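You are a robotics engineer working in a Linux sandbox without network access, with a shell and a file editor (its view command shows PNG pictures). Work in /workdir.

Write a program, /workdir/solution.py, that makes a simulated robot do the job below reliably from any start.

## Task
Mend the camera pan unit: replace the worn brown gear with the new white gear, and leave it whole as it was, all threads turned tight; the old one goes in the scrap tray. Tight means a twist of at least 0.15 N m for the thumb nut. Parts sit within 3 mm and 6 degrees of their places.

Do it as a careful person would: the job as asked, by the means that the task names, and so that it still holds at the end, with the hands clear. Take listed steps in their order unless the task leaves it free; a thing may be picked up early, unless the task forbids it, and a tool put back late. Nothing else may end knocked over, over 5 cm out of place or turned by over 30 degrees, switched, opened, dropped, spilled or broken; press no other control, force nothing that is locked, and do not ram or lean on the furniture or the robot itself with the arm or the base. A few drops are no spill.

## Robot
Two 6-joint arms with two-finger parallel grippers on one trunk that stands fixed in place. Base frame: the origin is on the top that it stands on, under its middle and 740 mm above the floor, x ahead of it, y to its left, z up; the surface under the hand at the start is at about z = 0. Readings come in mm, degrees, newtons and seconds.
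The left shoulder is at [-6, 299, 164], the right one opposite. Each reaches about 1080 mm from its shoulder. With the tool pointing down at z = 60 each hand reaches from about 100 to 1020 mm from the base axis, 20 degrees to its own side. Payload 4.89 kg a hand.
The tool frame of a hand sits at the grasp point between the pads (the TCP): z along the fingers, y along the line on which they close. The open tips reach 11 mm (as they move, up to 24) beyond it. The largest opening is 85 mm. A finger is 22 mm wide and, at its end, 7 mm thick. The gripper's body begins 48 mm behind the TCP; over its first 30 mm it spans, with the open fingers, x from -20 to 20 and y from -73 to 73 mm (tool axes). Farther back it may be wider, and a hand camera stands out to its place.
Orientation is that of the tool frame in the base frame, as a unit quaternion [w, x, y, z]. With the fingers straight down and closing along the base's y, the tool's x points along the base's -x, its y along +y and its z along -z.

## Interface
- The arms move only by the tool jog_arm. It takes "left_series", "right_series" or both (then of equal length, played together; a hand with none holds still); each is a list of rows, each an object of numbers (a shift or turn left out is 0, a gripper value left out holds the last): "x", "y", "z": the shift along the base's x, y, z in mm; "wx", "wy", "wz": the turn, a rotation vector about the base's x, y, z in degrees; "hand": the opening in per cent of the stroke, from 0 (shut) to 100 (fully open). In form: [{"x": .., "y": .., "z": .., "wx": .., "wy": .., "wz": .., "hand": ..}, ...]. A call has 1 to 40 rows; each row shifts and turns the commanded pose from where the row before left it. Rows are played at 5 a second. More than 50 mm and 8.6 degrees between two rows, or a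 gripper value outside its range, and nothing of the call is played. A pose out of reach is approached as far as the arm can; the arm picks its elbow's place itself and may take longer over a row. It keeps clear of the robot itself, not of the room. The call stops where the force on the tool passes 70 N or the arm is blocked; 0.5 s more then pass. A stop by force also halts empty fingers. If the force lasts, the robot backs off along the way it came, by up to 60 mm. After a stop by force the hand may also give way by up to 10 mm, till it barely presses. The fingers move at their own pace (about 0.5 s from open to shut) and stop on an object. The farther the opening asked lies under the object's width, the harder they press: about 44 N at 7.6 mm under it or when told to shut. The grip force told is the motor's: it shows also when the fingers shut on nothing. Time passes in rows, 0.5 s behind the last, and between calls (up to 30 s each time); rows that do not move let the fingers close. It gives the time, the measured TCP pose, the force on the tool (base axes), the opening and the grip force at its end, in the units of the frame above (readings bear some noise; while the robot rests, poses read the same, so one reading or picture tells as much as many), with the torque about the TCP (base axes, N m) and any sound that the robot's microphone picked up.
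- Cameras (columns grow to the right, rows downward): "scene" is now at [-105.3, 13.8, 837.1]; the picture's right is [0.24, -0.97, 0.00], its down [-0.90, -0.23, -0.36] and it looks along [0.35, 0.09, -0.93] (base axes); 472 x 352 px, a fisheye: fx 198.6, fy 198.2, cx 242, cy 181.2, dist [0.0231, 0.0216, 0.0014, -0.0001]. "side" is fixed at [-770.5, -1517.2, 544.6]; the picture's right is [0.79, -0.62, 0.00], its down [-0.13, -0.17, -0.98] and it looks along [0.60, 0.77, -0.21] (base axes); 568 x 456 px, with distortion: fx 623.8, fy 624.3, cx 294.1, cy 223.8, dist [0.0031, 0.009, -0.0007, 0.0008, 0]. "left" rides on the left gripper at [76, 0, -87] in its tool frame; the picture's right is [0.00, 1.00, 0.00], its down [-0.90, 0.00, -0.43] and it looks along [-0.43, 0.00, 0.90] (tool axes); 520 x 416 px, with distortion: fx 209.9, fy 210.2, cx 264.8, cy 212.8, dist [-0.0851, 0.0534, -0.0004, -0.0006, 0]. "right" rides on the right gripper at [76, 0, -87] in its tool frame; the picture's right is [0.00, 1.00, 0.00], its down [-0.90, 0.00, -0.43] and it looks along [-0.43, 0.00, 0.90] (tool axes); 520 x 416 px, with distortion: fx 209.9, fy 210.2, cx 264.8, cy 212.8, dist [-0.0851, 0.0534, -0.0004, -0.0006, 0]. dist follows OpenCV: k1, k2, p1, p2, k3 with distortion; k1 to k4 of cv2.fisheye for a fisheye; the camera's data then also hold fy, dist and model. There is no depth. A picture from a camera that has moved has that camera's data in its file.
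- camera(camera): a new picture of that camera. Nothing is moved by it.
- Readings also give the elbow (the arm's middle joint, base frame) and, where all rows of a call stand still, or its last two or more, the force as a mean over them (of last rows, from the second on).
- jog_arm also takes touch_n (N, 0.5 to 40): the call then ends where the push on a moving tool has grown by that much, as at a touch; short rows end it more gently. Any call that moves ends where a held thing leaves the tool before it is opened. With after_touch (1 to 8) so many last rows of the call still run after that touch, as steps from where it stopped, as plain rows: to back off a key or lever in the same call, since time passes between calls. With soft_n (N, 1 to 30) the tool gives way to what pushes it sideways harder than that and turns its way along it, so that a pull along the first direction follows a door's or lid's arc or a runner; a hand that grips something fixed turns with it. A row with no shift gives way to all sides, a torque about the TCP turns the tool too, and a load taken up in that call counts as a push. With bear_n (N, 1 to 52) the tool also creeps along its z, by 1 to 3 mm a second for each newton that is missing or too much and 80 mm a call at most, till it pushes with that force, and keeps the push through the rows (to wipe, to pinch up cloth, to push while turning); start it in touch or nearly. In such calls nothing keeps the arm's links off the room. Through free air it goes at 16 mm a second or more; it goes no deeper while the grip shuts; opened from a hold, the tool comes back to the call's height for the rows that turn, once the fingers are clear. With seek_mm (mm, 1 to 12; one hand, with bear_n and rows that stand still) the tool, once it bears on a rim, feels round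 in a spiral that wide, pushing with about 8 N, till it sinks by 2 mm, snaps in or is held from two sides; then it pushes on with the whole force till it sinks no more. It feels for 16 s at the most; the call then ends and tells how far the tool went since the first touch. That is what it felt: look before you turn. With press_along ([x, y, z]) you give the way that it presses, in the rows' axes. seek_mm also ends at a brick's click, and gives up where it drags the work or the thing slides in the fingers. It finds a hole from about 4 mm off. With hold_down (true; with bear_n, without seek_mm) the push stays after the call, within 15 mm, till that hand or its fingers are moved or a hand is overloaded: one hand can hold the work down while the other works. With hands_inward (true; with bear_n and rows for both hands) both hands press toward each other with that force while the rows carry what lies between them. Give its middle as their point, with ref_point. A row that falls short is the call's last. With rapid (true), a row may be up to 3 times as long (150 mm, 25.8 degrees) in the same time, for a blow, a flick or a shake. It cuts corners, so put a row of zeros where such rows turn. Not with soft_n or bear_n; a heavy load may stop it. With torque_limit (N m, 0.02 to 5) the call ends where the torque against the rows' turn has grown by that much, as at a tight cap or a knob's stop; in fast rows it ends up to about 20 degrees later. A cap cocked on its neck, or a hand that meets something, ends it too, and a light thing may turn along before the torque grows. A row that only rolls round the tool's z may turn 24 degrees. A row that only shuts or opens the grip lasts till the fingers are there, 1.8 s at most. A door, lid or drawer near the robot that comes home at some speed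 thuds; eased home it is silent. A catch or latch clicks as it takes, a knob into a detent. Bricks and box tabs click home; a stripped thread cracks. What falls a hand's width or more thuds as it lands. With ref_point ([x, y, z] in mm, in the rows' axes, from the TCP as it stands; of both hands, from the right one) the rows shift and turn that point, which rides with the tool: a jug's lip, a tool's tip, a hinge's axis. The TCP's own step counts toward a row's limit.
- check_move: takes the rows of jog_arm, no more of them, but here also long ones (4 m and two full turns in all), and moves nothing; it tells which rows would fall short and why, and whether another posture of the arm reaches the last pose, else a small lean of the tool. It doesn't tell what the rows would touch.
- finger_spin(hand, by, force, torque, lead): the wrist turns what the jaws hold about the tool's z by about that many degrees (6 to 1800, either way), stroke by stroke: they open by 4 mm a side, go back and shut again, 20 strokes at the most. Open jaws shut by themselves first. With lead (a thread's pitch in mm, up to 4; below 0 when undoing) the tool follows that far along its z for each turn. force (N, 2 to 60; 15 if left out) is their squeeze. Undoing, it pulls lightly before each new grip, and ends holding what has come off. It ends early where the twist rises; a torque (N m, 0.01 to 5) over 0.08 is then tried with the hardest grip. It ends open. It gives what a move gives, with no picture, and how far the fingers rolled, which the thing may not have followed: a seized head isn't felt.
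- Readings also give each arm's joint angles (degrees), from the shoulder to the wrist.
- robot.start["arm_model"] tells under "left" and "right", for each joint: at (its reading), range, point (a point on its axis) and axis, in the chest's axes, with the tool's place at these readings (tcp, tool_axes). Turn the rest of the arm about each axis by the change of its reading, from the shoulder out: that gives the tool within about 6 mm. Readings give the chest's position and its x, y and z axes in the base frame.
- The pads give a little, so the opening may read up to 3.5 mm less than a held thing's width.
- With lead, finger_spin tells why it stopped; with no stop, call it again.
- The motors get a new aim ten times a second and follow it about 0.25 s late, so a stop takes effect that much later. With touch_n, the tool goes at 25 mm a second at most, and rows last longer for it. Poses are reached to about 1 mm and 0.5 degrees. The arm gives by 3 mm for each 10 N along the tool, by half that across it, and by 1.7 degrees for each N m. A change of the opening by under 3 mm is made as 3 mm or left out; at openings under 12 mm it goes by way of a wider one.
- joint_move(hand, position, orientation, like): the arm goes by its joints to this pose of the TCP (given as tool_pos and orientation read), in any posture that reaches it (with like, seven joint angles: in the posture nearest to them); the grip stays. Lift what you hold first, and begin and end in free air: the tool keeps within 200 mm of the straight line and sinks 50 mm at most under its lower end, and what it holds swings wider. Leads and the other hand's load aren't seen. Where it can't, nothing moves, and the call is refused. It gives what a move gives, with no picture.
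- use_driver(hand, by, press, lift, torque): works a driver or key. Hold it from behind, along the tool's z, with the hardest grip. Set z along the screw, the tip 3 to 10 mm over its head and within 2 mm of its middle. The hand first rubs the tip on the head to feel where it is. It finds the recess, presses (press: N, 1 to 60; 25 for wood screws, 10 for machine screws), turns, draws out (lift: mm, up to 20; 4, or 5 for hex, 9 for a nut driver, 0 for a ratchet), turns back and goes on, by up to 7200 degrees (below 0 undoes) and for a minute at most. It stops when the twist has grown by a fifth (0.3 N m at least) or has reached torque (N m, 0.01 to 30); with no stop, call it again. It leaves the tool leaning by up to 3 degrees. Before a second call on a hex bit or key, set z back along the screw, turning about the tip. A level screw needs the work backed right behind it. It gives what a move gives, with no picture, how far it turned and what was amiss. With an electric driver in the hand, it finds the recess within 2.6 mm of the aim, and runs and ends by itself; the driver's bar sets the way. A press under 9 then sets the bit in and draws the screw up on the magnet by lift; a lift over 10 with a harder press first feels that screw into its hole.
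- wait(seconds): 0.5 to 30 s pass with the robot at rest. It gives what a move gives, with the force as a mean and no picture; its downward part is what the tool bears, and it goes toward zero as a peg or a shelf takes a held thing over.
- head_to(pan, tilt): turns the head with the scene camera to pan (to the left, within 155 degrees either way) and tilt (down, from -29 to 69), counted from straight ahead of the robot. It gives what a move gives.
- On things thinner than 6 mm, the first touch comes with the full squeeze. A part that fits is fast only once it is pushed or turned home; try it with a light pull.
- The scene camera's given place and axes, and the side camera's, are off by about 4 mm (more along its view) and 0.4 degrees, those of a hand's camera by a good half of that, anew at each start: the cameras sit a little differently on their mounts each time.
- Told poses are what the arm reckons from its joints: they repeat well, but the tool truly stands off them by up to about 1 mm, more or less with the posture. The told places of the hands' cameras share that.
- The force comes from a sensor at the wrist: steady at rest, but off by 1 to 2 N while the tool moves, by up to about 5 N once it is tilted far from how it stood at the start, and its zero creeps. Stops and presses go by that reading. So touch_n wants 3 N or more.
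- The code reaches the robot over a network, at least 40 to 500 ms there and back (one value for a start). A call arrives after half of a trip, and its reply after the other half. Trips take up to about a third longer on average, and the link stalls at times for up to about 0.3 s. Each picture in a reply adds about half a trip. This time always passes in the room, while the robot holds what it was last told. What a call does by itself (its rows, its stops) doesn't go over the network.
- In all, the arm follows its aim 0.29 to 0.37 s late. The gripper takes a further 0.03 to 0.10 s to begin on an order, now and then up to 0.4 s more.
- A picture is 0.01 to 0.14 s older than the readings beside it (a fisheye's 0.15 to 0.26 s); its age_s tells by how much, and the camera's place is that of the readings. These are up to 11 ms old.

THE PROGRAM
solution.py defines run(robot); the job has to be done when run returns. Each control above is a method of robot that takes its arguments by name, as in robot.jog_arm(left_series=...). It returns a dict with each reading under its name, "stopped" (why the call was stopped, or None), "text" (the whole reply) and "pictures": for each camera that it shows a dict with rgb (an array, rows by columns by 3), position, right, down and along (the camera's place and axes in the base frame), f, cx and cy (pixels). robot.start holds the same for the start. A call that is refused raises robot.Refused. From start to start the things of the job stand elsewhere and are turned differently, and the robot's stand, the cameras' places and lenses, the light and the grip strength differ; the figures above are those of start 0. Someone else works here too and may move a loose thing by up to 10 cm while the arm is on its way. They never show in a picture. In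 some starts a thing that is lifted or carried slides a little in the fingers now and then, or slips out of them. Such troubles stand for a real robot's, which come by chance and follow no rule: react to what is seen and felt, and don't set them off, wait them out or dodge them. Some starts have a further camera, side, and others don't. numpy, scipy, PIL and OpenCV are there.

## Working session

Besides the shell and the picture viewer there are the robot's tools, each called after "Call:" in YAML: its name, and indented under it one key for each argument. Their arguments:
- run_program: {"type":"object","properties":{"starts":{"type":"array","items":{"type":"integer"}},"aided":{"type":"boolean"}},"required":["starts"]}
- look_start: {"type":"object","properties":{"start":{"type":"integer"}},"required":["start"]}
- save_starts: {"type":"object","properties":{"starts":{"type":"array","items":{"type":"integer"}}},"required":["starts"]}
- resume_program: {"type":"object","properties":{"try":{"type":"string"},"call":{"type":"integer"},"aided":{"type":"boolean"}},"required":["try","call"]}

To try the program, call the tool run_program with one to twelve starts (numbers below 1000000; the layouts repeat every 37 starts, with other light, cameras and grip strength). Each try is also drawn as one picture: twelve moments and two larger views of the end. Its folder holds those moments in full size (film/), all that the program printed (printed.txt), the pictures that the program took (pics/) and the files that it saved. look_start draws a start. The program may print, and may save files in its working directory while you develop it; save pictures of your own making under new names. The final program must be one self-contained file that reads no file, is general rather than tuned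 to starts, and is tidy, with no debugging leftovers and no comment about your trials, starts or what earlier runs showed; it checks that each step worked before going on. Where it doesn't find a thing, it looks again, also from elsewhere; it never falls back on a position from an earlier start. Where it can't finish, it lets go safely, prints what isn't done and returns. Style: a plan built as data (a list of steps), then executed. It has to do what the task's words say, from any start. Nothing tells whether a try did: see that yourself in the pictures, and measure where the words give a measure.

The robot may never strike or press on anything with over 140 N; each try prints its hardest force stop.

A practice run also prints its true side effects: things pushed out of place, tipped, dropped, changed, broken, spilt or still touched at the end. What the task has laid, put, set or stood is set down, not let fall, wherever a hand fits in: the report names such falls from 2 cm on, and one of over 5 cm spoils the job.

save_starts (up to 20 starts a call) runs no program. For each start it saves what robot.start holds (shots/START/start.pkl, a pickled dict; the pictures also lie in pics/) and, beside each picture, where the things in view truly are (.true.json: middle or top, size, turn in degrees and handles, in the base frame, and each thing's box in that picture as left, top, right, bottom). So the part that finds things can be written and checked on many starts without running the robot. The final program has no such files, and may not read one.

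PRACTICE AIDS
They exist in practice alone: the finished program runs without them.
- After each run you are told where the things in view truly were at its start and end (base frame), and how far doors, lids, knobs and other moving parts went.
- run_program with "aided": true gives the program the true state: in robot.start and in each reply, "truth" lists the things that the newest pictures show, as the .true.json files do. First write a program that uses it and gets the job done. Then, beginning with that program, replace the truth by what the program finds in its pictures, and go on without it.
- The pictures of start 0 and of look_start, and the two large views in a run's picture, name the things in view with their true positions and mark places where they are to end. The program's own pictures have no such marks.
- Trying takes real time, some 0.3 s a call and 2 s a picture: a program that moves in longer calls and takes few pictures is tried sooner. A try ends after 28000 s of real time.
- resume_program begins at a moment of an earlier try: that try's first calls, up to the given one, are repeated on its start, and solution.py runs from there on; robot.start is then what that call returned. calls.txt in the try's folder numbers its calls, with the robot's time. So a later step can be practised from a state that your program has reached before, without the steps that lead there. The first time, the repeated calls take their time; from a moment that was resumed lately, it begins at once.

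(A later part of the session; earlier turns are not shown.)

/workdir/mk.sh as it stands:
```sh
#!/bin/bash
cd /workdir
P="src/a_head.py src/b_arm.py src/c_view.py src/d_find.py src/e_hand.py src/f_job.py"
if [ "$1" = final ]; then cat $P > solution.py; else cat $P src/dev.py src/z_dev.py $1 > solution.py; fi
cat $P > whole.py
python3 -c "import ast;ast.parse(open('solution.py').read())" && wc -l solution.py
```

```bash
cd /workdir && cat src/e_hand.py
```

```text
# ----------------------------------------------------------------------------------------- hands

TRAVEL = 185.0      # height of the TCP at which hand and load pass over the unit
FINGERS = 24.5      # how far the fingertips reach beyond the TCP
GREATEST_LEAN = 68.0


@dataclass(frozen=True)
class Hold:
    """How a part sits in the fingers."""
    part: Part
    turn: float             # yaw of the hand against the part
    depth: float            # how far the part's foot is below the TCP
    width: float            # what the fingers read when they hold it
    opening: float          # the opening with which they come and go
    tilt: float = 0.0       # of a tumbled part
    shift: float = 0.0      # how far the TCP is off the part's middle, along the pads
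    proper: bool = True     # or else good only for getting the part out of a tight spot

    @classmethod
    def upright(cls, part, turn, depth):
        return cls(part, turn, depth, part.width, part.opening)

    @classmethod
    def ways(cls, part, tilt, depth):
        """All the ways to hold a part that lies about loose."""
        if tilt:
            size = part.footprint.diameter
            turns = range(0, 360, 10) if tilt == 180 else (180, 168, 192, 0, 12, -12)
            holds = [cls(part, turn, depth, size, size + 16, tilt, proper=tilt == 180 or turn > 90) for turn in turns]
            if tilt < 180 and part.height < size:
                holds += [cls(part, turn, depth, part.height, size + 16, tilt, proper=False) for turn in (90, -90)]
        else:
            holds = [cls.upright(part, turn, depth) for turn in (part.turns if part.period else range(0, 360, 10))]
            if part is STUDY_CAMERA:
                holds += [replace(cls.upright(part, turn, depth), proper=False) for turn in (0, 180)]
        reach = 70.0 if part is PLATE else 7.0
        return holds + [replace(hold, shift=shift, proper=False) for hold in holds for shift in (-reach, reach)]

    @property
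    def lean(self):
        """The lean of the hand that brings the part back towards its foot."""
        return min(self.tilt, GREATEST_LEAN) * self.proper

    @property
    def play(self):
        """How far the part may have slid down without leaving the fingers."""
        return self.part.height + FINGERS - self.depth


class Hand(Arm):
    """An arm with its camera and with what it holds, which keeps clear of the things on the bench."""

    def __init__(self, robot, side, bench):
        super().__init__(robot, side)
        self.bench = bench
        self.mount, self.calibrated, self.sighted = np.zeros(7), False, True
        self.hold = None
        self.turns_on_unit, self.snags = {}, []
        self.view = None

    # Keeping clear

    def discs(self, points, yaws, opening, hold=None, lean=0.0):
        """Hand, load and (the last two) wrist at these poses, as upright discs: x, y, radius, height of the bottom."""
        balls = [(0, 0, 72, 24), (0, 0, 122, 44), (0, 0, 185, 55), (-78, 0, 90, 30)]
        for side in (-1, 1):
            balls += [(x, side * (opening / 2 + 3.5), 6 - FINGERS, 6) for x in (-6, 6)]
            balls += [(0, side * (opening / 2 + 16), 28, 16), (0, side * (opening / 4 + 36), 52, 16)]
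            balls += [(0, side * 52, 72, 20)]
        if hold:
            balls += [(*turned([u, v], -hold.turn) - [hold.shift, 0], r - hold.depth, r)
                      for u, v, r in hold.part.footprint.discs]
        balls = np.array(balls + [(0, 0, 245, 50)], float)
        leaning = balls[:, :3] @ stance(0.0, lean).T
        centres = points[..., None, :] + at_height(turned(leaning[:, :2], np.asarray(yaws)[..., None]), leaning[:, 2])
        wrist = centres[..., -1, :]
        across = at_height(along(self.heading(wrist) + 90), 0.0)
        joint = wrist + 100 * unit(np.cross(wrist - points, across))
        centres = np.concatenate([centres, np.stack([joint, joint + self.sign * 127 * across], -2)], -2)
        radii = np.r_[balls[:, 3], 50, 55] + 0 * centres[..., 2]
        return np.stack([centres[..., 0], centres[..., 1], radii, centres[..., 2] - radii], -1)

    def choose(self, points, yaws, costs, room, roomy=20.0, lean=0.0):
        """The index of the cheapest of these poses that has room and is within reach."""
        usable = (room > 0) & self.spans(points) & (np.abs(self.twist(points, yaws)) < self.TWIST_LIMIT)
        if lean:
            usable &= self.spans(points[:, :2] + 245 * np.sin(np.radians(lean)) * along(yaws), 60.0)
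        order = np.argsort(costs + 10 * np.maximum(roomy - room, 0), kind="stable")
        for i in order[usable[order]][:16]:
            if self.reaches(points[i], yaws[i], lean, TRAVEL):
                return i
        raise OutOfReach(f"the {self.side} hand has no room or reach")

    def swing(self, points, yaws):
        """How far the wrist has to turn to get to these poses."""
        return np.abs(self.twist(points, yaws) - self.twist(self.aim, self.yaw))

    def rise(self):
        if self.pos[2] < TRAVEL - 20 and not self.lift_to(TRAVEL, step=30):
            self.check_load()
            raise Trouble("the hand was stopped as it rose")
        if self.lean > 5:
            self.move(self.aim, self.yaw)

    def travel(self, point, yaw, opening=None, lean=0.0):
        """Go up, across and down to a pose, by a detour if need be. A load is kept over bare ground if it can be."""
        self.rise()
        start, end = self.aim, at_height(point, max(point[2], TRAVEL))
        twists = self.twist(start, self.yaw), self.twist(end, yaw)
        housing = self.bench.poses[UNIT]
        spots = [*itertools.product(range(140, 381, 60), range(-300, 301, 100), (TRAVEL, 330)),
                 *housing.place(list(itertools.product((-150, -80, 0, 80, 150), (-90, 0, 90), [TRAVEL])))]
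        vias = np.vstack([[*(start + end) / 2, np.mean(twists)], places(spots, twists)])
        paths = np.concatenate([np.linspace([*start, twists[0]], vias, 12, axis=1),
                                np.linspace(vias, [*end, twists[1]], 12, axis=1)], 1)
        points = paths[..., :3]
        room = self.bench.room(self.discs(points, self.heading(points) + paths[..., 3], self.width, self.hold))
        exposed = np.maximum(1 - self.bench.gap(points) / 40, 0) * bool(self.hold)
        lengths = np.linalg.norm(np.gradient(points, axis=1), axis=-1)
        costs = (lengths * (1 + 3 * exposed) + 20 * np.maximum(12 - room, 0) + 1000 * ~self.spans(points)).sum(1)
        via = vias[costs.argmin()]
        stops = [(via[:3], self.heading(via[:3]) + via[3], opening)] if costs.argmin() else []
        stops += [(end, yaw, opening)] if point[2] < TRAVEL - 15 else []
        stops += [(end, yaw, opening, lean)] if lean else []
        for stop in stops + [(point, yaw, opening, lean)]:
            if not self.move(*stop):
                self.check_load()
                raise OutOfReach(f"the {self.side} hand did not get where it was sent")
        self.check_load()

    @property
    def gate(self):
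        """The pose through which the hand comes to its work and leaves it."""
        return np.array([300.0, 100.0 * self.sign, 480.0]), -50.0 * self.sign

    def retire(self):
        self.travel(*self.gate)
        self.rest()

    # Looking

    def picture(self):
        self.view = HandView(self.robot.camera(camera=self.side)["pictures"][self.side], self.pos, self.mount)
        return self.view

    def look(self, thing, pose, height, shun=None, aside=0.0):
        """Take a picture with a clear view of a thing: across it if it is long, and not from the side `shun`."""
        turns, offsets = (grid.ravel() for grid in np.meshgrid(np.arange(0.0, 360, 30), [76.0, 30.0, -20.0, 120.0]))
        yaws = pose.yaw + turns
        points = at_height(pose.xy + offsets[:, None] * along(yaws) + aside * along(yaws + 90), height)
        costs = 2 * np.abs(76 - offsets) + 300 * (offsets > 76) + 0.1 * self.swing(points, yaws)
        if thing in (UNIT, PLATE):
            costs += 300 * (turns % 180 != 90)
        if isinstance(thing, Part):
            eyes = points + at_height(-76 * along(yaws), 87.0)
            sight = np.linspace(at_height(pose.xy, pose.z + thing.height), eyes, 24, axis=1)
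            costs += 600 * (self.bench.room(np.insert(sight, 2, 4.0, axis=-1), [thing]) < 0)
        if shun is not None:
            costs += 500 * (np.abs(wrap(yaws - shun)) < 100)
        i = self.choose(points, yaws, costs, self.bench.room(self.discs(points, yaws, self.width)) - 2, 10.0)
        self.travel(points[i], yaws[i])
        return self.picture()

    def find(self, thing):
        """Measure where a thing is; search for it if it is not where it was."""
        for guess in self.sightings(thing):
            with contextlib.suppress(OutOfReach):
                pose = self.measure(thing, guess)
                if pose:
                    self.bench.poses[thing] = pose
                    self.bench.strays.discard(thing)
                    return pose
        raise OutOfReach(f"the {thing.name} is not to be found")

    def sightings(self, thing):
        """Where a thing may be: where it was, then wherever views from higher up and farther off suggest."""
        bench, last, tried = self.bench, self.bench.poses[thing], []
        yield last
        bench.strays.add(thing)
        if thing in NUTS:
            yield replace(bench.poses[UNIT], z=HOUSING_TOP)
        spots = sorted(itertools.product((110, 310), range(-500, 501, 200)), key=lambda xy: np.hypot(*(xy - last.xy)))
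        for spot in [last.xy, last.xy, *spots[:8]]:
            stand = Pose(*spot, last.yaw)
            with contextlib.suppress(OutOfReach):
                view = self.look(thing, stand, 280.0, shun=self.yaw)
                for _ in range(3):
                    seen = (bench.recognise if thing.period else bench.glimpse)(view, thing, stand, 280, tried)
                    if seen is None:
                        break
                    tried.append(seen)
                    yield seen

    def measure(self, thing, guess):
        """Take a close look at a thing; None if it is not there. A stray round part may lie in any way."""
        bench = self.bench
        if thing in NUTS and guess.z > 30:
            return self.search_unit(thing)
        height = 135.0 if isinstance(thing, Part) and guess.z < 30 else TRAVEL - 10
        view = self.look(thing, guess, height)
        if thing in bench.strays and not thing.period:
            near = bench.glimpse(view, thing, guess, 40)
            if near is None:
                return None
            near = replace(near, z=near.z or self.floor_under(view, thing, near))
            views = [view] + [self.look(thing, near, height, self.yaw, aside=80.0) for _ in range(2)]
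            guess = fit_body(views, thing, near, lambda points: bench.vacant(points, thing, near.z))
            if guess is None or guess.tilt or near.z > 30:
                return guess
            view = self.look(thing, guess, height)
        seen = bench.recognise(view, thing, guess, 20)
        if seen is None or thing.outline is None:
            return seen
        if isinstance(thing, Part) and guess.z < 15:
            seen = replace(seen, z=self.floor_under(view, thing, seen))
        measured, share = fit_outline(view, thing, seen)
        return measured if share > 0.45 else None

    def search_unit(self, nut):
        """Where a loose nut stands on the plate or the housing, grey on grey: it is told by its bore."""
        housing = self.bench.poses[UNIT]
        views = [self.look(UNIT, housing, TRAVEL - 10, self.yaw, aside) for aside in (50.0, 50.0, -50.0, -50.0)]
        chart = Chart(housing.xy, 115, 0.7)
        for area, z in (PLATE.footprint, PLATE.seat + PLATE.height), (UNIT.footprint, HOUSING_TOP):
            allowed = area.covers(housing.local(chart.points)) & (self.bench.gap(chart.points, 9.0, z + 1, [nut]) > 0)
            seen, score = chart.match(views, NUT_BORE, [0.0], z, allowed)
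            if score > 0.7:
                return seen
        return None

    def floor_under(self, view, part, pose):
        """The height of what a part stands on; if that is a tray, the tray is placed afresh as well."""
        around = replace(part.footprint, band=14)
        for thing, colour in ((SPARES_TRAY, "blue"), (SCRAP_TRAY, "red")):
            if colour_share(view, colour, around, 0.0, pose) > 0.5:
                self.bench.poses[thing] = self.bench.recognise(view, thing, self.bench.poses[thing], 170) or pose
                return TRAY_FLOOR
        return 0.0

    def calibrate(self):
        """Work out how the camera sits on the hand from pictures of the housing taken from all sides."""
        pose = self.bench.poses[UNIT]
        views = []
        for shun in (None, self.yaw, None):
            views.append(self.look(UNIT, pose, 290.0, shun))
            seen = self.bench.recognise(views[-1], UNIT, pose, 170)
            if seen:
                break
        else:
            raise Trouble("the pan unit is not to be found")
        self.bench.poses[UNIT] = pose = fit_outline(views[-1], UNIT, seen, 6.0)[0]
        views = views[-1:]
        stands = [(90, -40), (90, 40), (-90, -40), (-90, 40), (0, -26), (180, 26)]
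        stands = [(pose.place([u, 0, TRAVEL - 10]) + at_height(76 * along(pose.yaw + turn), 0), pose.yaw + turn)
                  for turn, u in stands]
        for point, yaw in sorted(stands, key=lambda stand: self.twist(*stand)):
            room = self.bench.room(self.discs(point[None], [yaw], self.width))
            try:
                self.choose(point[None], np.array([yaw]), 0.0, room - 8)
            except OutOfReach:
                continue
            self.travel(point, yaw)
            views.append(self.picture())
        if len(views) < 3:
            raise OutOfReach(f"the {self.side} hand cannot look at the unit from enough sides")
        self.mount, self.bench.poses[UNIT] = fit_mount(views, UNIT, pose)
        self.calibrated = True

    # Handling

    def check_load(self):
        """Notice a part that has left the fingers; it will be looked for below the hand."""
        hold = self.hold
        if hold and self.width < hold.width - 4:
            self.hold = None
            self.bench.lose(hold.part, Pose(*self.pos[:2], self.yaw - hold.turn))
            raise Trouble(f"the {hold.part.name} slipped out of the fingers")

    def plate_shift(self):
        """How far ahead of the TCP the middle of the held plate is, measured on its end under the camera."""
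        view, centred = self.picture(), Pose(*self.pos[:2], self.yaw, self.pos[2] - self.hold.depth)
        end = replace(PLATE, outline=PLATE.outline[PLATE.outline[:, 3] < -0.5])
        beyond = misfit(view, *find_edges(view, end, centred, 9.0), centred)
        return -np.median(beyond) if len(beyond) > 3 else 0.0

    def feel_down(self, z, step=2.0):
        """Go down to a height, or until the hand or its load touches something; tells whether it did."""
        return not self.lift_to(z, step=step, touch_n=3.5)

    def feel_top(self, part):
        """Touch a part on the unit with shut fingers; tells whether it is all the way down."""
        top = part.seat + part.height + FINGERS
        self.lift_to(top + 16)
        self.set_opening(0.0)
        home = self.feel_down(top - 4, step=1.5) and abs(self.pos[2] - top) < 2.0
        self.rise()
        return home

    def choose_hold(self, part, pose, on_pin):
        """How to take a part, turned if possible as the hand will have to be later: the hold and its TCP."""
        depth = max(part.grip, FINGERS - 1 - pose.z + TRAY_FLOOR * (0 < pose.z < 10))
        middle = pose.place([0, 0, depth])
        if pose.tilt:
            depth = FINGERS + 1
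            middle = at_height(pose.place(part.rims[0]).mean(0), pose.place(part.rims)[..., 2].min() + depth)
        holds = Hold.ways(part, pose.tilt, depth)
        if on_pin:
            holds = [Hold.upright(part, turn, depth) for turn in part.turns]
        turns, shifts, proper = np.array([(hold.turn, hold.shift, hold.proper) for hold in holds], float).T
        yaws = pose.yaw + turns
        points = middle + at_height(shifts[:, None] * along(yaws), 0.0)
        costs = 0.1 * self.swing(points, yaws) + 200 * (1 - proper) + 5 * np.abs(shifts)
        if pose.tilt or part.fit != "thread":
            costs += 0.3 * np.abs(wrap(2 * turns))
        if not pose.tilt and part.fit != "thread":
            costs += 0.3 * np.abs(wrap(turns - self.turns_on_unit.get(part, turns)))
        for point, yaw in self.snags * (not on_pin):
            costs += 300 * (np.linalg.norm(points - point, axis=1) < 5) * (np.abs(wrap(2 * (yaws - yaw))) < 50)
        ignore = [part, UNIT, *self.bench.seated] if on_pin else [part]
        room = self.bench.room(self.discs(points, yaws, holds[0].opening), ignore)
        i = self.choose(points, yaws, costs + 30 * np.maximum(3 - room, 0), room + 4)
        return holds[i], points[i]

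    def straddle(self, part, pose, on_pin):
        """Feel down with the open fingers on both sides of a part; gives the hold that they are ready for."""
        hold, point = self.choose_hold(part, pose, on_pin)
        yaw = pose.yaw + hold.turn
        self.travel(at_height(point, TRAVEL), yaw, hold.opening)
        self.move(point, yaw, step=4.5, within=1.2, touch_n=5.0)
        if self.pos[2] > point[2] + (5.0 if pose.tilt or pose.z > 30 and not on_pin else 2.0):
            self.snags.append((point, yaw))
            raise Trouble(f"the fingers met something on their way down to the {part.name}")
        if on_pin:
            self.turns_on_unit[part] = hold.turn
        return hold

    def grip(self, hold):
        self.set_opening(0.0)
        if abs(self.width - hold.width) > 2.5:
            raise Trouble(f"the fingers did not close on the {hold.part.name}")
        self.hold = hold

    def let_go(self):
        self.set_opening(self.hold.opening)
        self.hold = None
```

```bash
cd /workdir && cat src/f_job.py; cat src/x_drop.py
```

```text
# --------------------------------------------------------------------------------------- the job

TIGHTENING_TORQUE = 0.25
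THREAD_PITCH = 1.0
TRESTLE_SPAN = 0.7      # how far apart the nuts stand under the waiting plate, as a share of how far the studs do


class Job:
    """The steps of the plan. Each goes on from the state that it finds, so it can be tried again."""

    def __init__(self, robot):
        self.robot, self.bench = robot, Bench()
        self.hands = [Hand(robot, side, self.bench) for side in ("left", "right")]
        self.hand = None
        self.balks = collections.Counter()
        self.parked = set()
        self.trestle = None
        self.views = []

    # Steps

    def survey(self):
        """Fold the arms away and find the things on the bench; each new attempt adds other views."""
        pan, twist = [(0, 0), (25, 50), (-25, -50)][len(self.views) // 3 % 3]
        for hand in sorted(self.hands, key=lambda hand: hand.radius(hand.pos)):
            if hand.pos[2] < 500:
                hand.move(at_height(hand.pos, 520.0), hand.yaw, hand.STROKE)
            hand.rest(twist)
        self.robot.head_to(pan=pan, tilt=69)
        self.views += [View(self.robot.camera(camera=name)["pictures"][name]) for name in ("scene", "left", "right")]
        if not any(view.usable for view in self.views[-2:]):
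            raise Trouble("both hand cameras are dark")
        self.bench.survey([view for view in self.views if view.usable])
        for hand, view in zip(self.hands, self.views[-2:]):
            hand.sighted = view.usable
            hand.elbow_room = hand.sign * self.bench.middle + MAT_LENGTH / 2 + 15

    def find_room_for(self, plate):
        """Choose where the plate is to wait. It will lie across the nuts, so that the fingers get well round it."""
        self.engage(plate, [])
        options, costs = self.mat_places()
        for nut in NUTS:
            feet = options + np.pad(TRESTLE_SPAN * nut.u * along(options[:, 3]), ((0, 0), (0, 2)))
            room = np.max([self.room_at(Hold.upright(nut, turn, nut.grip), feet)[2] for turn in range(0, 360, 90)], 0)
            costs += 1000 * ((room < 5) | ~self.hand.spans(feet, 15.0))
        self.trestle = self.best_place(Hold.upright(plate, 0.0, FINGERS), options, costs, on_mat=True)

    def take_off(self, part):
        """Take a part off the unit and set it down nearby."""
        if part not in self.parked:
            self.engage(part, [self.bench.seat(other) for other in self.bench.seated])
            self.take(part)
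            self.park()

    def scrap(self, part):
        """Take a part off the unit and stand it in the scrap tray."""
        self.engage(part, [self.bench.poses[SCRAP_TRAY]])
        tray = self.find(SCRAP_TRAY)
        self.take(part)
        spots = tray.place(at_height(list(itertools.product(range(-40, 41, 20), range(-30, 31, 15))), TRAY_FLOOR))
        options = places(spots, range(0, 360, 30))
        self.set_down(self.best_place(self.hand.hold, options, np.linalg.norm(options[:, :2] - tray.xy, axis=1)))
        pose = self.find(part)
        if pose.tilt or pose.z < 1 or Box(100, 80).distance(self.bench.poses[SCRAP_TRAY].local(pose.xy)) > 0:
            raise Trouble(f"the {part.name} is not in the scrap tray")

    def put_on(self, part):
        """Fetch a part, fit it on its pin and see that it is there."""
        self.engage(part, [self.bench.seat(part)])
        if part not in self.bench.seated:
            self.find(UNIT)
            self.take(part)
            self.fit(part)
        self.find(UNIT)
        colours, z, area, _ = part.pattern[0]
        if colour_share(self.looker.view, colours, area, z, self.bench.seat(part)) < 0.4:
            self.bench.lose(part, replace(self.bench.seat(part), z=0.0))
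            raise Trouble(f"the {part.name} is not to be seen on its pin")

    def tighten(self, nut):
        """Run a nut down its stud until it is tight, and feel that it has come all the way down."""
        self.put_on(nut)
        hand, loose = self.hand, replace(self.bench.seat(nut), z=nut.rest + 1)
        hold = hand.straddle(nut, loose, on_pin=True)
        try:
            hand.grip(hold)
        except Trouble:
            self.bench.lose(nut, replace(loose, z=0.0))
            raise
        hand.let_go()
        for _ in range(6):
            hand.spin(by=1800, lead=THREAD_PITCH, torque=TIGHTENING_TORQUE, force=15)
            if hand.stopped:
                break
        if "torque asked for" not in (hand.stopped or ""):
            raise Trouble(f"the {nut.name} did not come tight")
        if not hand.feel_top(nut):
            raise Trouble(f"the {nut.name} is not all the way down")

    def withdraw(self):
        """Take the working hand away. A load that it could find no place for is lowered where it is."""
        hand = self.hand
        if hand:
            if hand.hold:
                hand.feel_down(0.0, step=4.0)
                hand.let_go()
            hand.retire()
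            self.hand = None

    # What the steps are made of

    def use(self, hand):
        if hand is not self.hand:
            self.withdraw()
            self.hand = hand
            hand.move(*hand.gate)
        return hand

    def engage(self, part, goals):
        """Put the hand to work that is best placed to take a part and to get to the goals."""
        def merit(hand):
            trays = sum(hand.spans(self.bench.poses[thing].xy) for thing in (SPARES_TRAY, SCRAP_TRAY))
            return (hand.spans(self.bench.place_of(part).xy), -self.balks[hand, part],
                    all(hand.spans(goal.xy) for goal in goals), hand.sighted, part in hand.turns_on_unit,
                    hand is self.hand, trays, hand.radius(self.bench.poses[UNIT].xy))

        return self.use(max(self.hands, key=merit))

    @property
    def looker(self):
        return max(self.hands, key=lambda hand: (hand.sighted, hand is self.hand))

    def find(self, thing):
        """Measure a thing with the working hand's camera, or with the other hand's if that one is dark."""
        worker, looker = self.hand, self.use(self.looker)
        if not looker.calibrated:
            looker.calibrate()
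        pose = looker.find(thing)
        self.use(worker)
        return pose

    def take(self, part):
        """Take a part off its pin or up from the bench. One that lies badly is first stood on open mat."""
        bench = self.bench
        if part in bench.seated | bench.fallen_on_pin:
            self.find(UNIT)
            bench.fallen_on_pin.discard(part)
            return self.pick(part, replace(bench.seat(part), z=part.seat if part in bench.seated else part.rest), True)
        for _ in range(5):
            pose = self.find(part)
            self.pick(part, pose, False)
            hold = self.hand.hold
            if hold.proper and not hold.tilt and pose.z < 30:
                return
            options, costs = self.mat_places()
            costs -= 10 * np.minimum(bench.gap(options, 110.0, 70.0), 0)
            self.set_down(self.best_place(hold, options, costs, on_mat=True))
            self.parked.discard(part)
            bench.strays.add(part)
        raise Trouble(f"the {part.name} will not stand on its foot")

    def pick(self, part, pose, on_pin):
        hand, bench = self.hand, self.bench
        bench.strays.add(part)
        hold = hand.straddle(part, pose, on_pin)
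        if on_pin and part.fit == "thread":
            for _ in range(6):
                hand.spin(by=-1800, lead=-THREAD_PITCH, torque=0.6, force=20)
                if hand.stopped:
                    break
            if "come off" not in (hand.stopped or ""):
                raise Trouble(f"the {part.name} did not come off its stud")
        hand.grip(hold)
        for group in (bench.seated, bench.strays, self.parked):
            group.discard(part)
        bench.poses.pop(part, None)
        if pose.z > 30:
            hand.lift_to(part.pin + hold.depth + 3, step=4.0)
        hand.check_load()
        hand.rise()

    def mat_places(self):
        """Places on bare mat, and what speaks against each: near the unit and within reach of both arms is best."""
        spots = at_height(Chart((260, 0), 440, 20).points.reshape(-1, 2), 0.0)
        spots = spots[(np.abs(spots[:, 0] - 250) < 180) & (self.bench.chart.value(self.bench.bare, spots) > 25)]
        options = places(spots[self.hand.spans(spots, 15.0)], range(0, 360, 30))
        costs = np.linalg.norm(options[:, :2] - self.bench.poses[UNIT].xy, axis=1)
        for hand in self.hands:
            costs += np.clip(320 - hand.radius(options), 0, 100) + 100 * ~hand.spans(options)
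        return options, costs

    def room_at(self, hold, options, on_mat=False, ignore=()):
        """Poses of the hand that set a part down at these places (x, y, z, yaw), and the room that they have."""
        hand, bench = self.hand, self.bench
        points, yaws = options[:, :3] + [0, 0, hold.depth], options[:, 3] + hold.turn
        discs = hand.discs(points, yaws, hold.opening, hold, hold.lean)
        room = np.minimum(bench.room(discs, ignore), discs[:, -1, 3] - 70) - 5
        if on_mat:
            clear = np.where(discs[..., 2] < 40, 20.0, 90.0)
            gaps = np.maximum(bench.chart.value(bench.bare, discs) - discs[..., 2], discs[..., 3] - clear)
            room = np.minimum(room, gaps.min(-1))
        return points, yaws, room

    def best_place(self, hold, options, costs=0.0, **surroundings):
        points, yaws, room = self.room_at(hold, options, **surroundings)
        costs = costs + 0.2 * self.hand.swing(points, yaws)
        x, y, z, yaw = options[self.hand.choose(points, yaws, costs, room, 25.0, hold.lean)]
        return Pose(x, y, yaw, z)

    def park(self):
        """Set the held part down: nuts and plate as their trestle, anything else on a free spot of the mat."""
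        hold, trestle = self.hand.hold, self.trestle
        feet = {nut: trestle.place([TRESTLE_SPAN * nut.u, 0, 0]) for nut in NUTS} if trestle else {}
        standing = [nut for nut in feet if nut in self.parked
                    and np.linalg.norm(self.bench.poses[nut].xy - feet[nut][:2]) < 6]
        place = None
        with contextlib.suppress(OutOfReach):
            if hold.part in feet and not hold.tilt:
                place = self.best_place(hold, places([feet[hold.part]], range(0, 360, 30)))
            elif hold.part is PLATE and len(standing) == 2:
                top = trestle.place([0, 0, MOTOR_NUT.height])
                place = self.best_place(hold, places([top], [trestle.yaw, trestle.yaw + 180]), ignore=NUTS)
        self.set_down(place or self.best_place(hold, *self.mat_places(), on_mat=True))

    def set_down(self, place):
        """Lower the held part until it, or the fingertips, touch the ground, and let go."""
        hand, bench, hold = self.hand, self.bench, self.hand.hold
        height = max(place.z + hold.depth, FINGERS - 2)
        hand.travel(at_height(place.xy, height + hold.play + 8), place.yaw + hold.turn, lean=hold.lean)
        touched = hand.feel_down(height - 14)
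        hand.check_load()
        if not touched or hand.pos[2] > height + hold.play:
            bench.bare[np.linalg.norm(bench.chart.points - place.xy, axis=-1) < 50] = 0.0
            if hold.part in (PLATE, *NUTS):
                self.trestle = None
            raise Trouble(f"the {hold.part.name} did not meet the ground where it should")
        bench.poses[hold.part] = Pose(*hand.pos[:2], hand.yaw - hold.turn, place.z)
        (bench.strays if hold.tilt else self.parked).add(hold.part)
        hand.let_go()
        hand.rise()

    def fit(self, part):
        """Slide the held part down its pin; snap it home if it is a push fit."""
        hand, bench, hold = self.hand, self.bench, self.hand.hold
        seat = bench.seat(part)
        turns = np.array([hold.turn] if part.period else part.turns, float)
        points, yaws = np.tile(seat.place([0, 0, hold.depth]), (len(turns), 1)), seat.yaw + turns
        costs = 0.1 * hand.swing(points, yaws) + (part.fit != "thread") * np.abs(wrap(turns - hold.turn))
        i = hand.choose(points, yaws, costs, bench.room(hand.discs(points, yaws, part.opening), [UNIT, *bench.seated]))
        on_tip, resting, seated = (height + hold.depth for height in (part.pin, part.rest, part.seat))
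        hand.travel(at_height(seat.xy, on_tip + hold.play + 6), yaws[i])
        shift = hand.plate_shift() if part is PLATE and hand.sighted else 0.0
        hand.move(at_height(seat.xy - shift * along(yaws[i]), on_tip + hold.play + 2), yaws[i], within=0.8)
        for force in (4, 4, 5, 6, 7, 8):
            touched = hand.feel_down(seated - 6, step=1.0 if part is PLATE else 1.5)
            hand.check_load()
            if hand.pos[2] < resting + 2:
                break
            if part is PLATE or hand.pos[2] < on_tip - 4:
                hand.press(force, rows=10, soft_n=1)
            else:
                hand.press(5, seek_mm=4)
        hand.check_load()
        home = touched and hand.pos[2] < resting + 2
        if home and part.fit == "snap":
            hand.press(20, rows=12)
            if "snap" not in hand.text and hand.pos[2] > seated + 2:
                hand.press(22, seek_mm=3)
            hand.check_load()
            home = "snap" in hand.text or hand.pos[2] < seated + 2
        if touched and (home or hand.pos[2] < on_tip - 4):
            hand.let_go()
            if part is PLATE:
                home = hand.feel_top(part)
            if home:
                bench.seated.add(part)
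            else:
                bench.lose(part, replace(seat, z=0.0))
        if not home:
            raise Trouble(f"the {part.name} does not go down its pin")
        hand.rise()

    def recover(self):
        """After a mishap: get the hand free and up, with any load set down."""
        hand = self.hand
        if hand is None:
            return
        if hand.hold:
            hand.lift_to(max(hand.pos[2], TRAVEL), step=5.0)
            hand.check_load()
            self.bench.strays.add(hand.hold.part)
            self.park()
        else:
            if hand.width < 50:
                hand.set_opening(hand.width + 14)
            hand.rise()


PLAN = [
    (Job.survey,),
    (Job.take_off, STUDY_CAMERA),
    (Job.find_room_for, PLATE),
    (Job.take_off, OUTPUT_NUT),
    (Job.take_off, MOTOR_NUT),
    (Job.take_off, PLATE),
    (Job.take_off, SPACER),
    (Job.take_off, BRASS_GEAR),
    (Job.take_off, BLUE_GEAR),
    (Job.scrap, WORN_GEAR),
    (Job.put_on, NEW_GEAR),
    (Job.put_on, BLUE_GEAR),
    (Job.put_on, BRASS_GEAR),
    (Job.put_on, SPACER),
    (Job.put_on, PLATE),
    (Job.put_on, MOTOR_NUT),
    (Job.tighten, MOTOR_NUT),
    (Job.put_on, OUTPUT_NUT),
    (Job.tighten, OUTPUT_NUT),
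    (Job.put_on, STUDY_CAMERA),
    (Job.withdraw,),
]
ATTEMPTS = 8


def describe(step):
    action, *things = step
    return " ".join([action.__name__.replace("_", " "), *(f"the {thing.name}" for thing in things)])


def attempt(job, action, *things):
    """Run an action; tells whether it worked, and prints why if it did not."""
    try:
        action(job, *things)
        return True
    except (Trouble, job.robot.Refused) as trouble:
        print(f"{describe((action, *things))}: {trouble}")
        if isinstance(trouble, OutOfReach):
            job.balks.update((job.hand, thing) for thing in things)
        return False


def carry_out(job, step):
    """Try a step until it works, getting clear of each mishap in between; tells whether it did."""
    for _ in range(ATTEMPTS):
        if attempt(job, *step):
            return True
        if not any(attempt(job, Job.recover) for _ in range(ATTEMPTS)):
            break
    return False


def run(robot):
    job = Job(robot)
    for number, step in enumerate(PLAN):
        if not carry_out(job, step):
            attempt(job, Job.withdraw)
            print("Not done:", "; ".join(map(describe, PLAN[number:-1])))
            return
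    print("The worn gear is in the scrap tray, and the unit is whole again with the new gear in it.")

# deliberate releases, to exercise the recovery
DROP = {"spacer": .5, "brass": .35, "blue": .45, "worn": .45, "new": .45, "thumb": .3, "study": 0, "bearing": 0}
ATTEMPTS = 9


class Dropper:
    def __init__(self, robot):
        self._r, self.start, self.Refused = robot, robot.start, robot.Refused
        self.rng = np.random.default_rng(int(robot.start["pictures"]["left"]["rgb"].sum()) % 100000)
        self.hold, self.count = None, None

    def __getattr__(self, name):
        return getattr(self._r, name)

    def jog_arm(self, **kw):
        hand = JOB[0].hand
        key = "left_series" if "left_series" in kw else "right_series"
        if hand and hand.hold is not self.hold:
            self.hold = hand.hold
            self.count = None
            if self.hold and not self.hold.tilt and self.hold.proper and self.rng.random() < DROP[self.hold.part.name.split()[0]]:
                self.count = self.rng.uniform(10, 330)
        if self.count is not None and len(kw) == 1:
            for k, row in enumerate(kw[key]):
                self.count -= np.linalg.norm([row["x"], row["y"], row["z"]])
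                if self.count < 0:
                    self.count = None
                    rows = [dict(r) for r in kw[key][:k + 2]]
                    rows[k]["hand"] = (self.hold.width + 12) / .85
                    self._r.jog_arm(**{key: rows})
                    self._r.wait(seconds=2)
                    o = self._r.jog_arm(**{key: [dict(hand=0)]})
                    log("  DROP", self.hold.part.name, o[hand.side + "_tool_pos"], "row", {a: round(b) for a, b in row.items() if a in "xyz"})
                    for cam in ("scene", hand.side):
                        self._r.camera(camera=cam)
                        self._r.tell(self.hold.part.name.replace("new ", "").split(" at ")[0])
                    return dict(o, stopped="the held thing left the tool")
        return self._r.jog_arm(**kw)


def run(robot):
    _run(Dropper(Logged(robot)))
```

```bash
cd /workdir && ./mk.sh && time python3 mock.py 2>&1 | tail -50; ./mk.sh final; awk 'length>120' solution.py | wc -l; python3 -m pyflakes solution.py 2>&1 | head
```

```text
1614 solution.py
 0 -rrrrrrrrrrrrrrrrrrr-  479s cal7 plate z18 d162 {'room': ((6.5), [184.0, -107.0, 172.0], 'take off the study camera')}
 1 -rrrrrrrrrrrrrrrrrrr-  462s cal6 plate z18 d164 {'room': ((6.5), [240.0, 102.0, 172.0], 'take off the study camera')}
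 2 -lllllllllrlllllllll-  516s cal5 plate z18 d467 cal7 {'room': ((6.5), [138.0, -148.0, 172.0], 'take off the study camera')}
 3 -lllllllllrlllllllll-  504s cal7 plate z18 d149 cal5 {'room': ((6.5), [219.0, -167.0, 172.0], 'take off the study camera')}
 4 -lllllllllllllllllll-  471s cal7 plate z18 d199 {'room': ((6.5), [236.0, -33.0, 172.0], 'take off the study camera')}
 5 -lllllllllrlllllllll-  512s cal7 plate z18 d134 cal6 {'room': ((6.5), [206.0, -51.0, 172.0], 'take off the study camera')}
 6 -rrrrrrrrlrrrrrrrrrr-  500s cal6 plate z18 d213 cal6 {'room': ((6.5), [195.0, 28.0, 172.0], 'take off the study camera')}
 7 -rrrrrrrrlrrrrrrrrrr-  503s cal6 plate z18 d136 cal7 {'room': ((6.5), [235.0, 9.0, 172.0], 'take off the study camera')}
 8 -lllllllllrlllllllll-  514s cal7 plate z18 d184 cal7 {'room': ((6.5), [237.0, -195.0, 172.0], 'take off the study camera')}
 9 -rrrrrrrrlrrrrrrrrrr-  502s cal6 plate z18 d188 cal7 {'room': ((6.5), [156.0, 0.0, 172.0], 'take off the study camera')}
10 -rrrrrrrrlrrrrrrrrrr-  530s cal7 plate z18 d334 cal7 {'room': ((6.5), [214.0, 76.0, 172.0], 'take off the study camera')}
11 -rrrrrrrrrrrrrrrrrrr-  467s cal7 plate z18 d191 {'room': ((6.5), [232.0, 41.0, 172.0], 'take off the study camera')}
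12 -lllllllllllllllllll-  481s cal7 plate z18 d189 {'room': ((6.5), [198.0, -119.0, 172.0], 'take off the study camera')}
13 -lllllllllrlllllllll-  510s cal7 plate z18 d263 cal7 {'room': ((6.5), [200.0, -64.0, 175.0], 'take off the study camera')}
14 -lllllllllrlllllllll-  522s cal6 plate z18 d210 cal6 {'room': ((6.5), [189.0, -76.0, 172.0], 'take off the study camera')}
15 -rrrrrrrrrrrrrrrrrrr-  466s cal7 plate z18 d176 {'room': ((6.5), [192.0, 1.0, 172.0], 'take off the study camera')}
16 -llllllllrllllllllll-  517s cal7 plate z18 d184 cal7 {'room': ((6.5), [248.0, -24.0, 172.0], 'take off the study camera')}
17 -lllllllllllllllllll-  489s cal6 plate z17 d218 {'room': ((6.5), [156.0, -110.0, 172.0], 'take off the study camera')}
18 -lllllllllrlllllllll-  542s cal7 plate z18 d149 cal7 {'room': ((6.5), [162.0, -67.0, 172.0], 'take off the study camera')}
19 -rrrrrrrrrrrrrrrrrrr-  466s cal6 plate z18 d154 {'room': ((6.5), [176.0, 37.0, 172.0], 'take off the study camera')}
20 -lllllllllllllllllll-  483s cal7 plate z18 d153 {'room': ((6.5), [213.0, 9.0, 172.0], 'take off the study camera')}
21 -rrrrrrrrrrrrrrrrrrr-  481s cal7 plate z18 d202 {'room': ((6.5), [146.0, 66.0, 172.0], 'take off the study camera')}
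22 -rrrrrrrrrrrrrrrrrrr-  467s cal6 plate z18 d209 {'room': ((6.5), [218.0, -84.0, 172.0], 'take off the study camera')}
23 -rrrrrrrrrrrrrrrrrrr-  477s cal7 plate z18 d150 {'room': ((6.5), [319.0, -15.0, 172.0], 'take off the study camera')}
24 -lllllllllrlllllllll-  506s cal5 plate z17 d198 cal6 {'room': ((6.5), [145.0, -69.0, 172.0], 'take off the study camera')}
25 -lllllllllrlllllllll-  520s cal7 plate z18 d144 cal6 {'room': ((6.5), [274.0, -132.0, 172.0], 'take off the study camera')}
26 -rrrrrrrrrlrrrrrrrrr-  526s cal6 plate z18 d206 cal7 {'room': ((6.5), [163.0, -10.0, 172.0], 'take off the study camera')}
      put on the new white gear: the right hand has no room or reach
27 -llllllllrrlllllllll-  543s cal6 plate z17 d132 cal7 {'room': ((1.5), [100.0, 40.0, 24.0], 'take off the blue gear')}
      scrap the worn brown gear: the left hand has no room or reach
28 -lllllllllllllllllll-  492s cal7 plate z18 d187 {'room': ((6.5), [180.0, 54.0, 172.0], 'take off the study camera')}
29 -lllllllllrlllllllll-  502s cal7 plate z18 d183 cal7 {'room': ((6.5), [241.0, -81.0, 172.0], 'take off the study camera')}
30 -lllllllllllllllllll-  489s cal7 plate z18 d214 {'room': ((6.5), [173.0, -260.0, 172.0], 'take off the study camera')}
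31 -lllllllllllllllllll-  466s cal7 plate z18 d135 {'room': ((6.5), [175.0, -28.0, 172.0], 'take off the study camera')}
32 -rrrrrrrrrrrrrrrrrrr-  468s cal7 plate z18 d214 {'room': ((6.5), [284.0, 53.0, 172.0], 'take off the study camera')}
33 -rrrrrrrrrrrrrrrrrrr-  476s cal7 plate z18 d186 {'room': ((6.5), [279.0, 24.0, 172.0], 'take off the study camera')}
34 -rrrrrrrrlrrrrrrrrrr-  513s cal6 plate z18 d223 cal7 {'room': ((6.5), [162.0, 24.0, 172.0], 'take off the study camera')}
35 -llllllllllllllrrlll-  542s cal7 plate z18 d237 cal5 {'room': ((-2.2), [79.0, -101.0, 185.0], 'take off the thumb nut at the motor end')}
      put on the thumb nut at the motor end: the left hand has no room or reach
36 -rrrrrrrrlrrrrrrrrrr-  512s cal7 plate z18 d220 cal6 {'room': ((6.5), [143.0, 91.0, 172.0], 'take off the study camera')}
1478 solution.py
0
python3.13: No module named pyflakes
real	6m34.014s
user	12m35.798s
sys	0m2.335s
```

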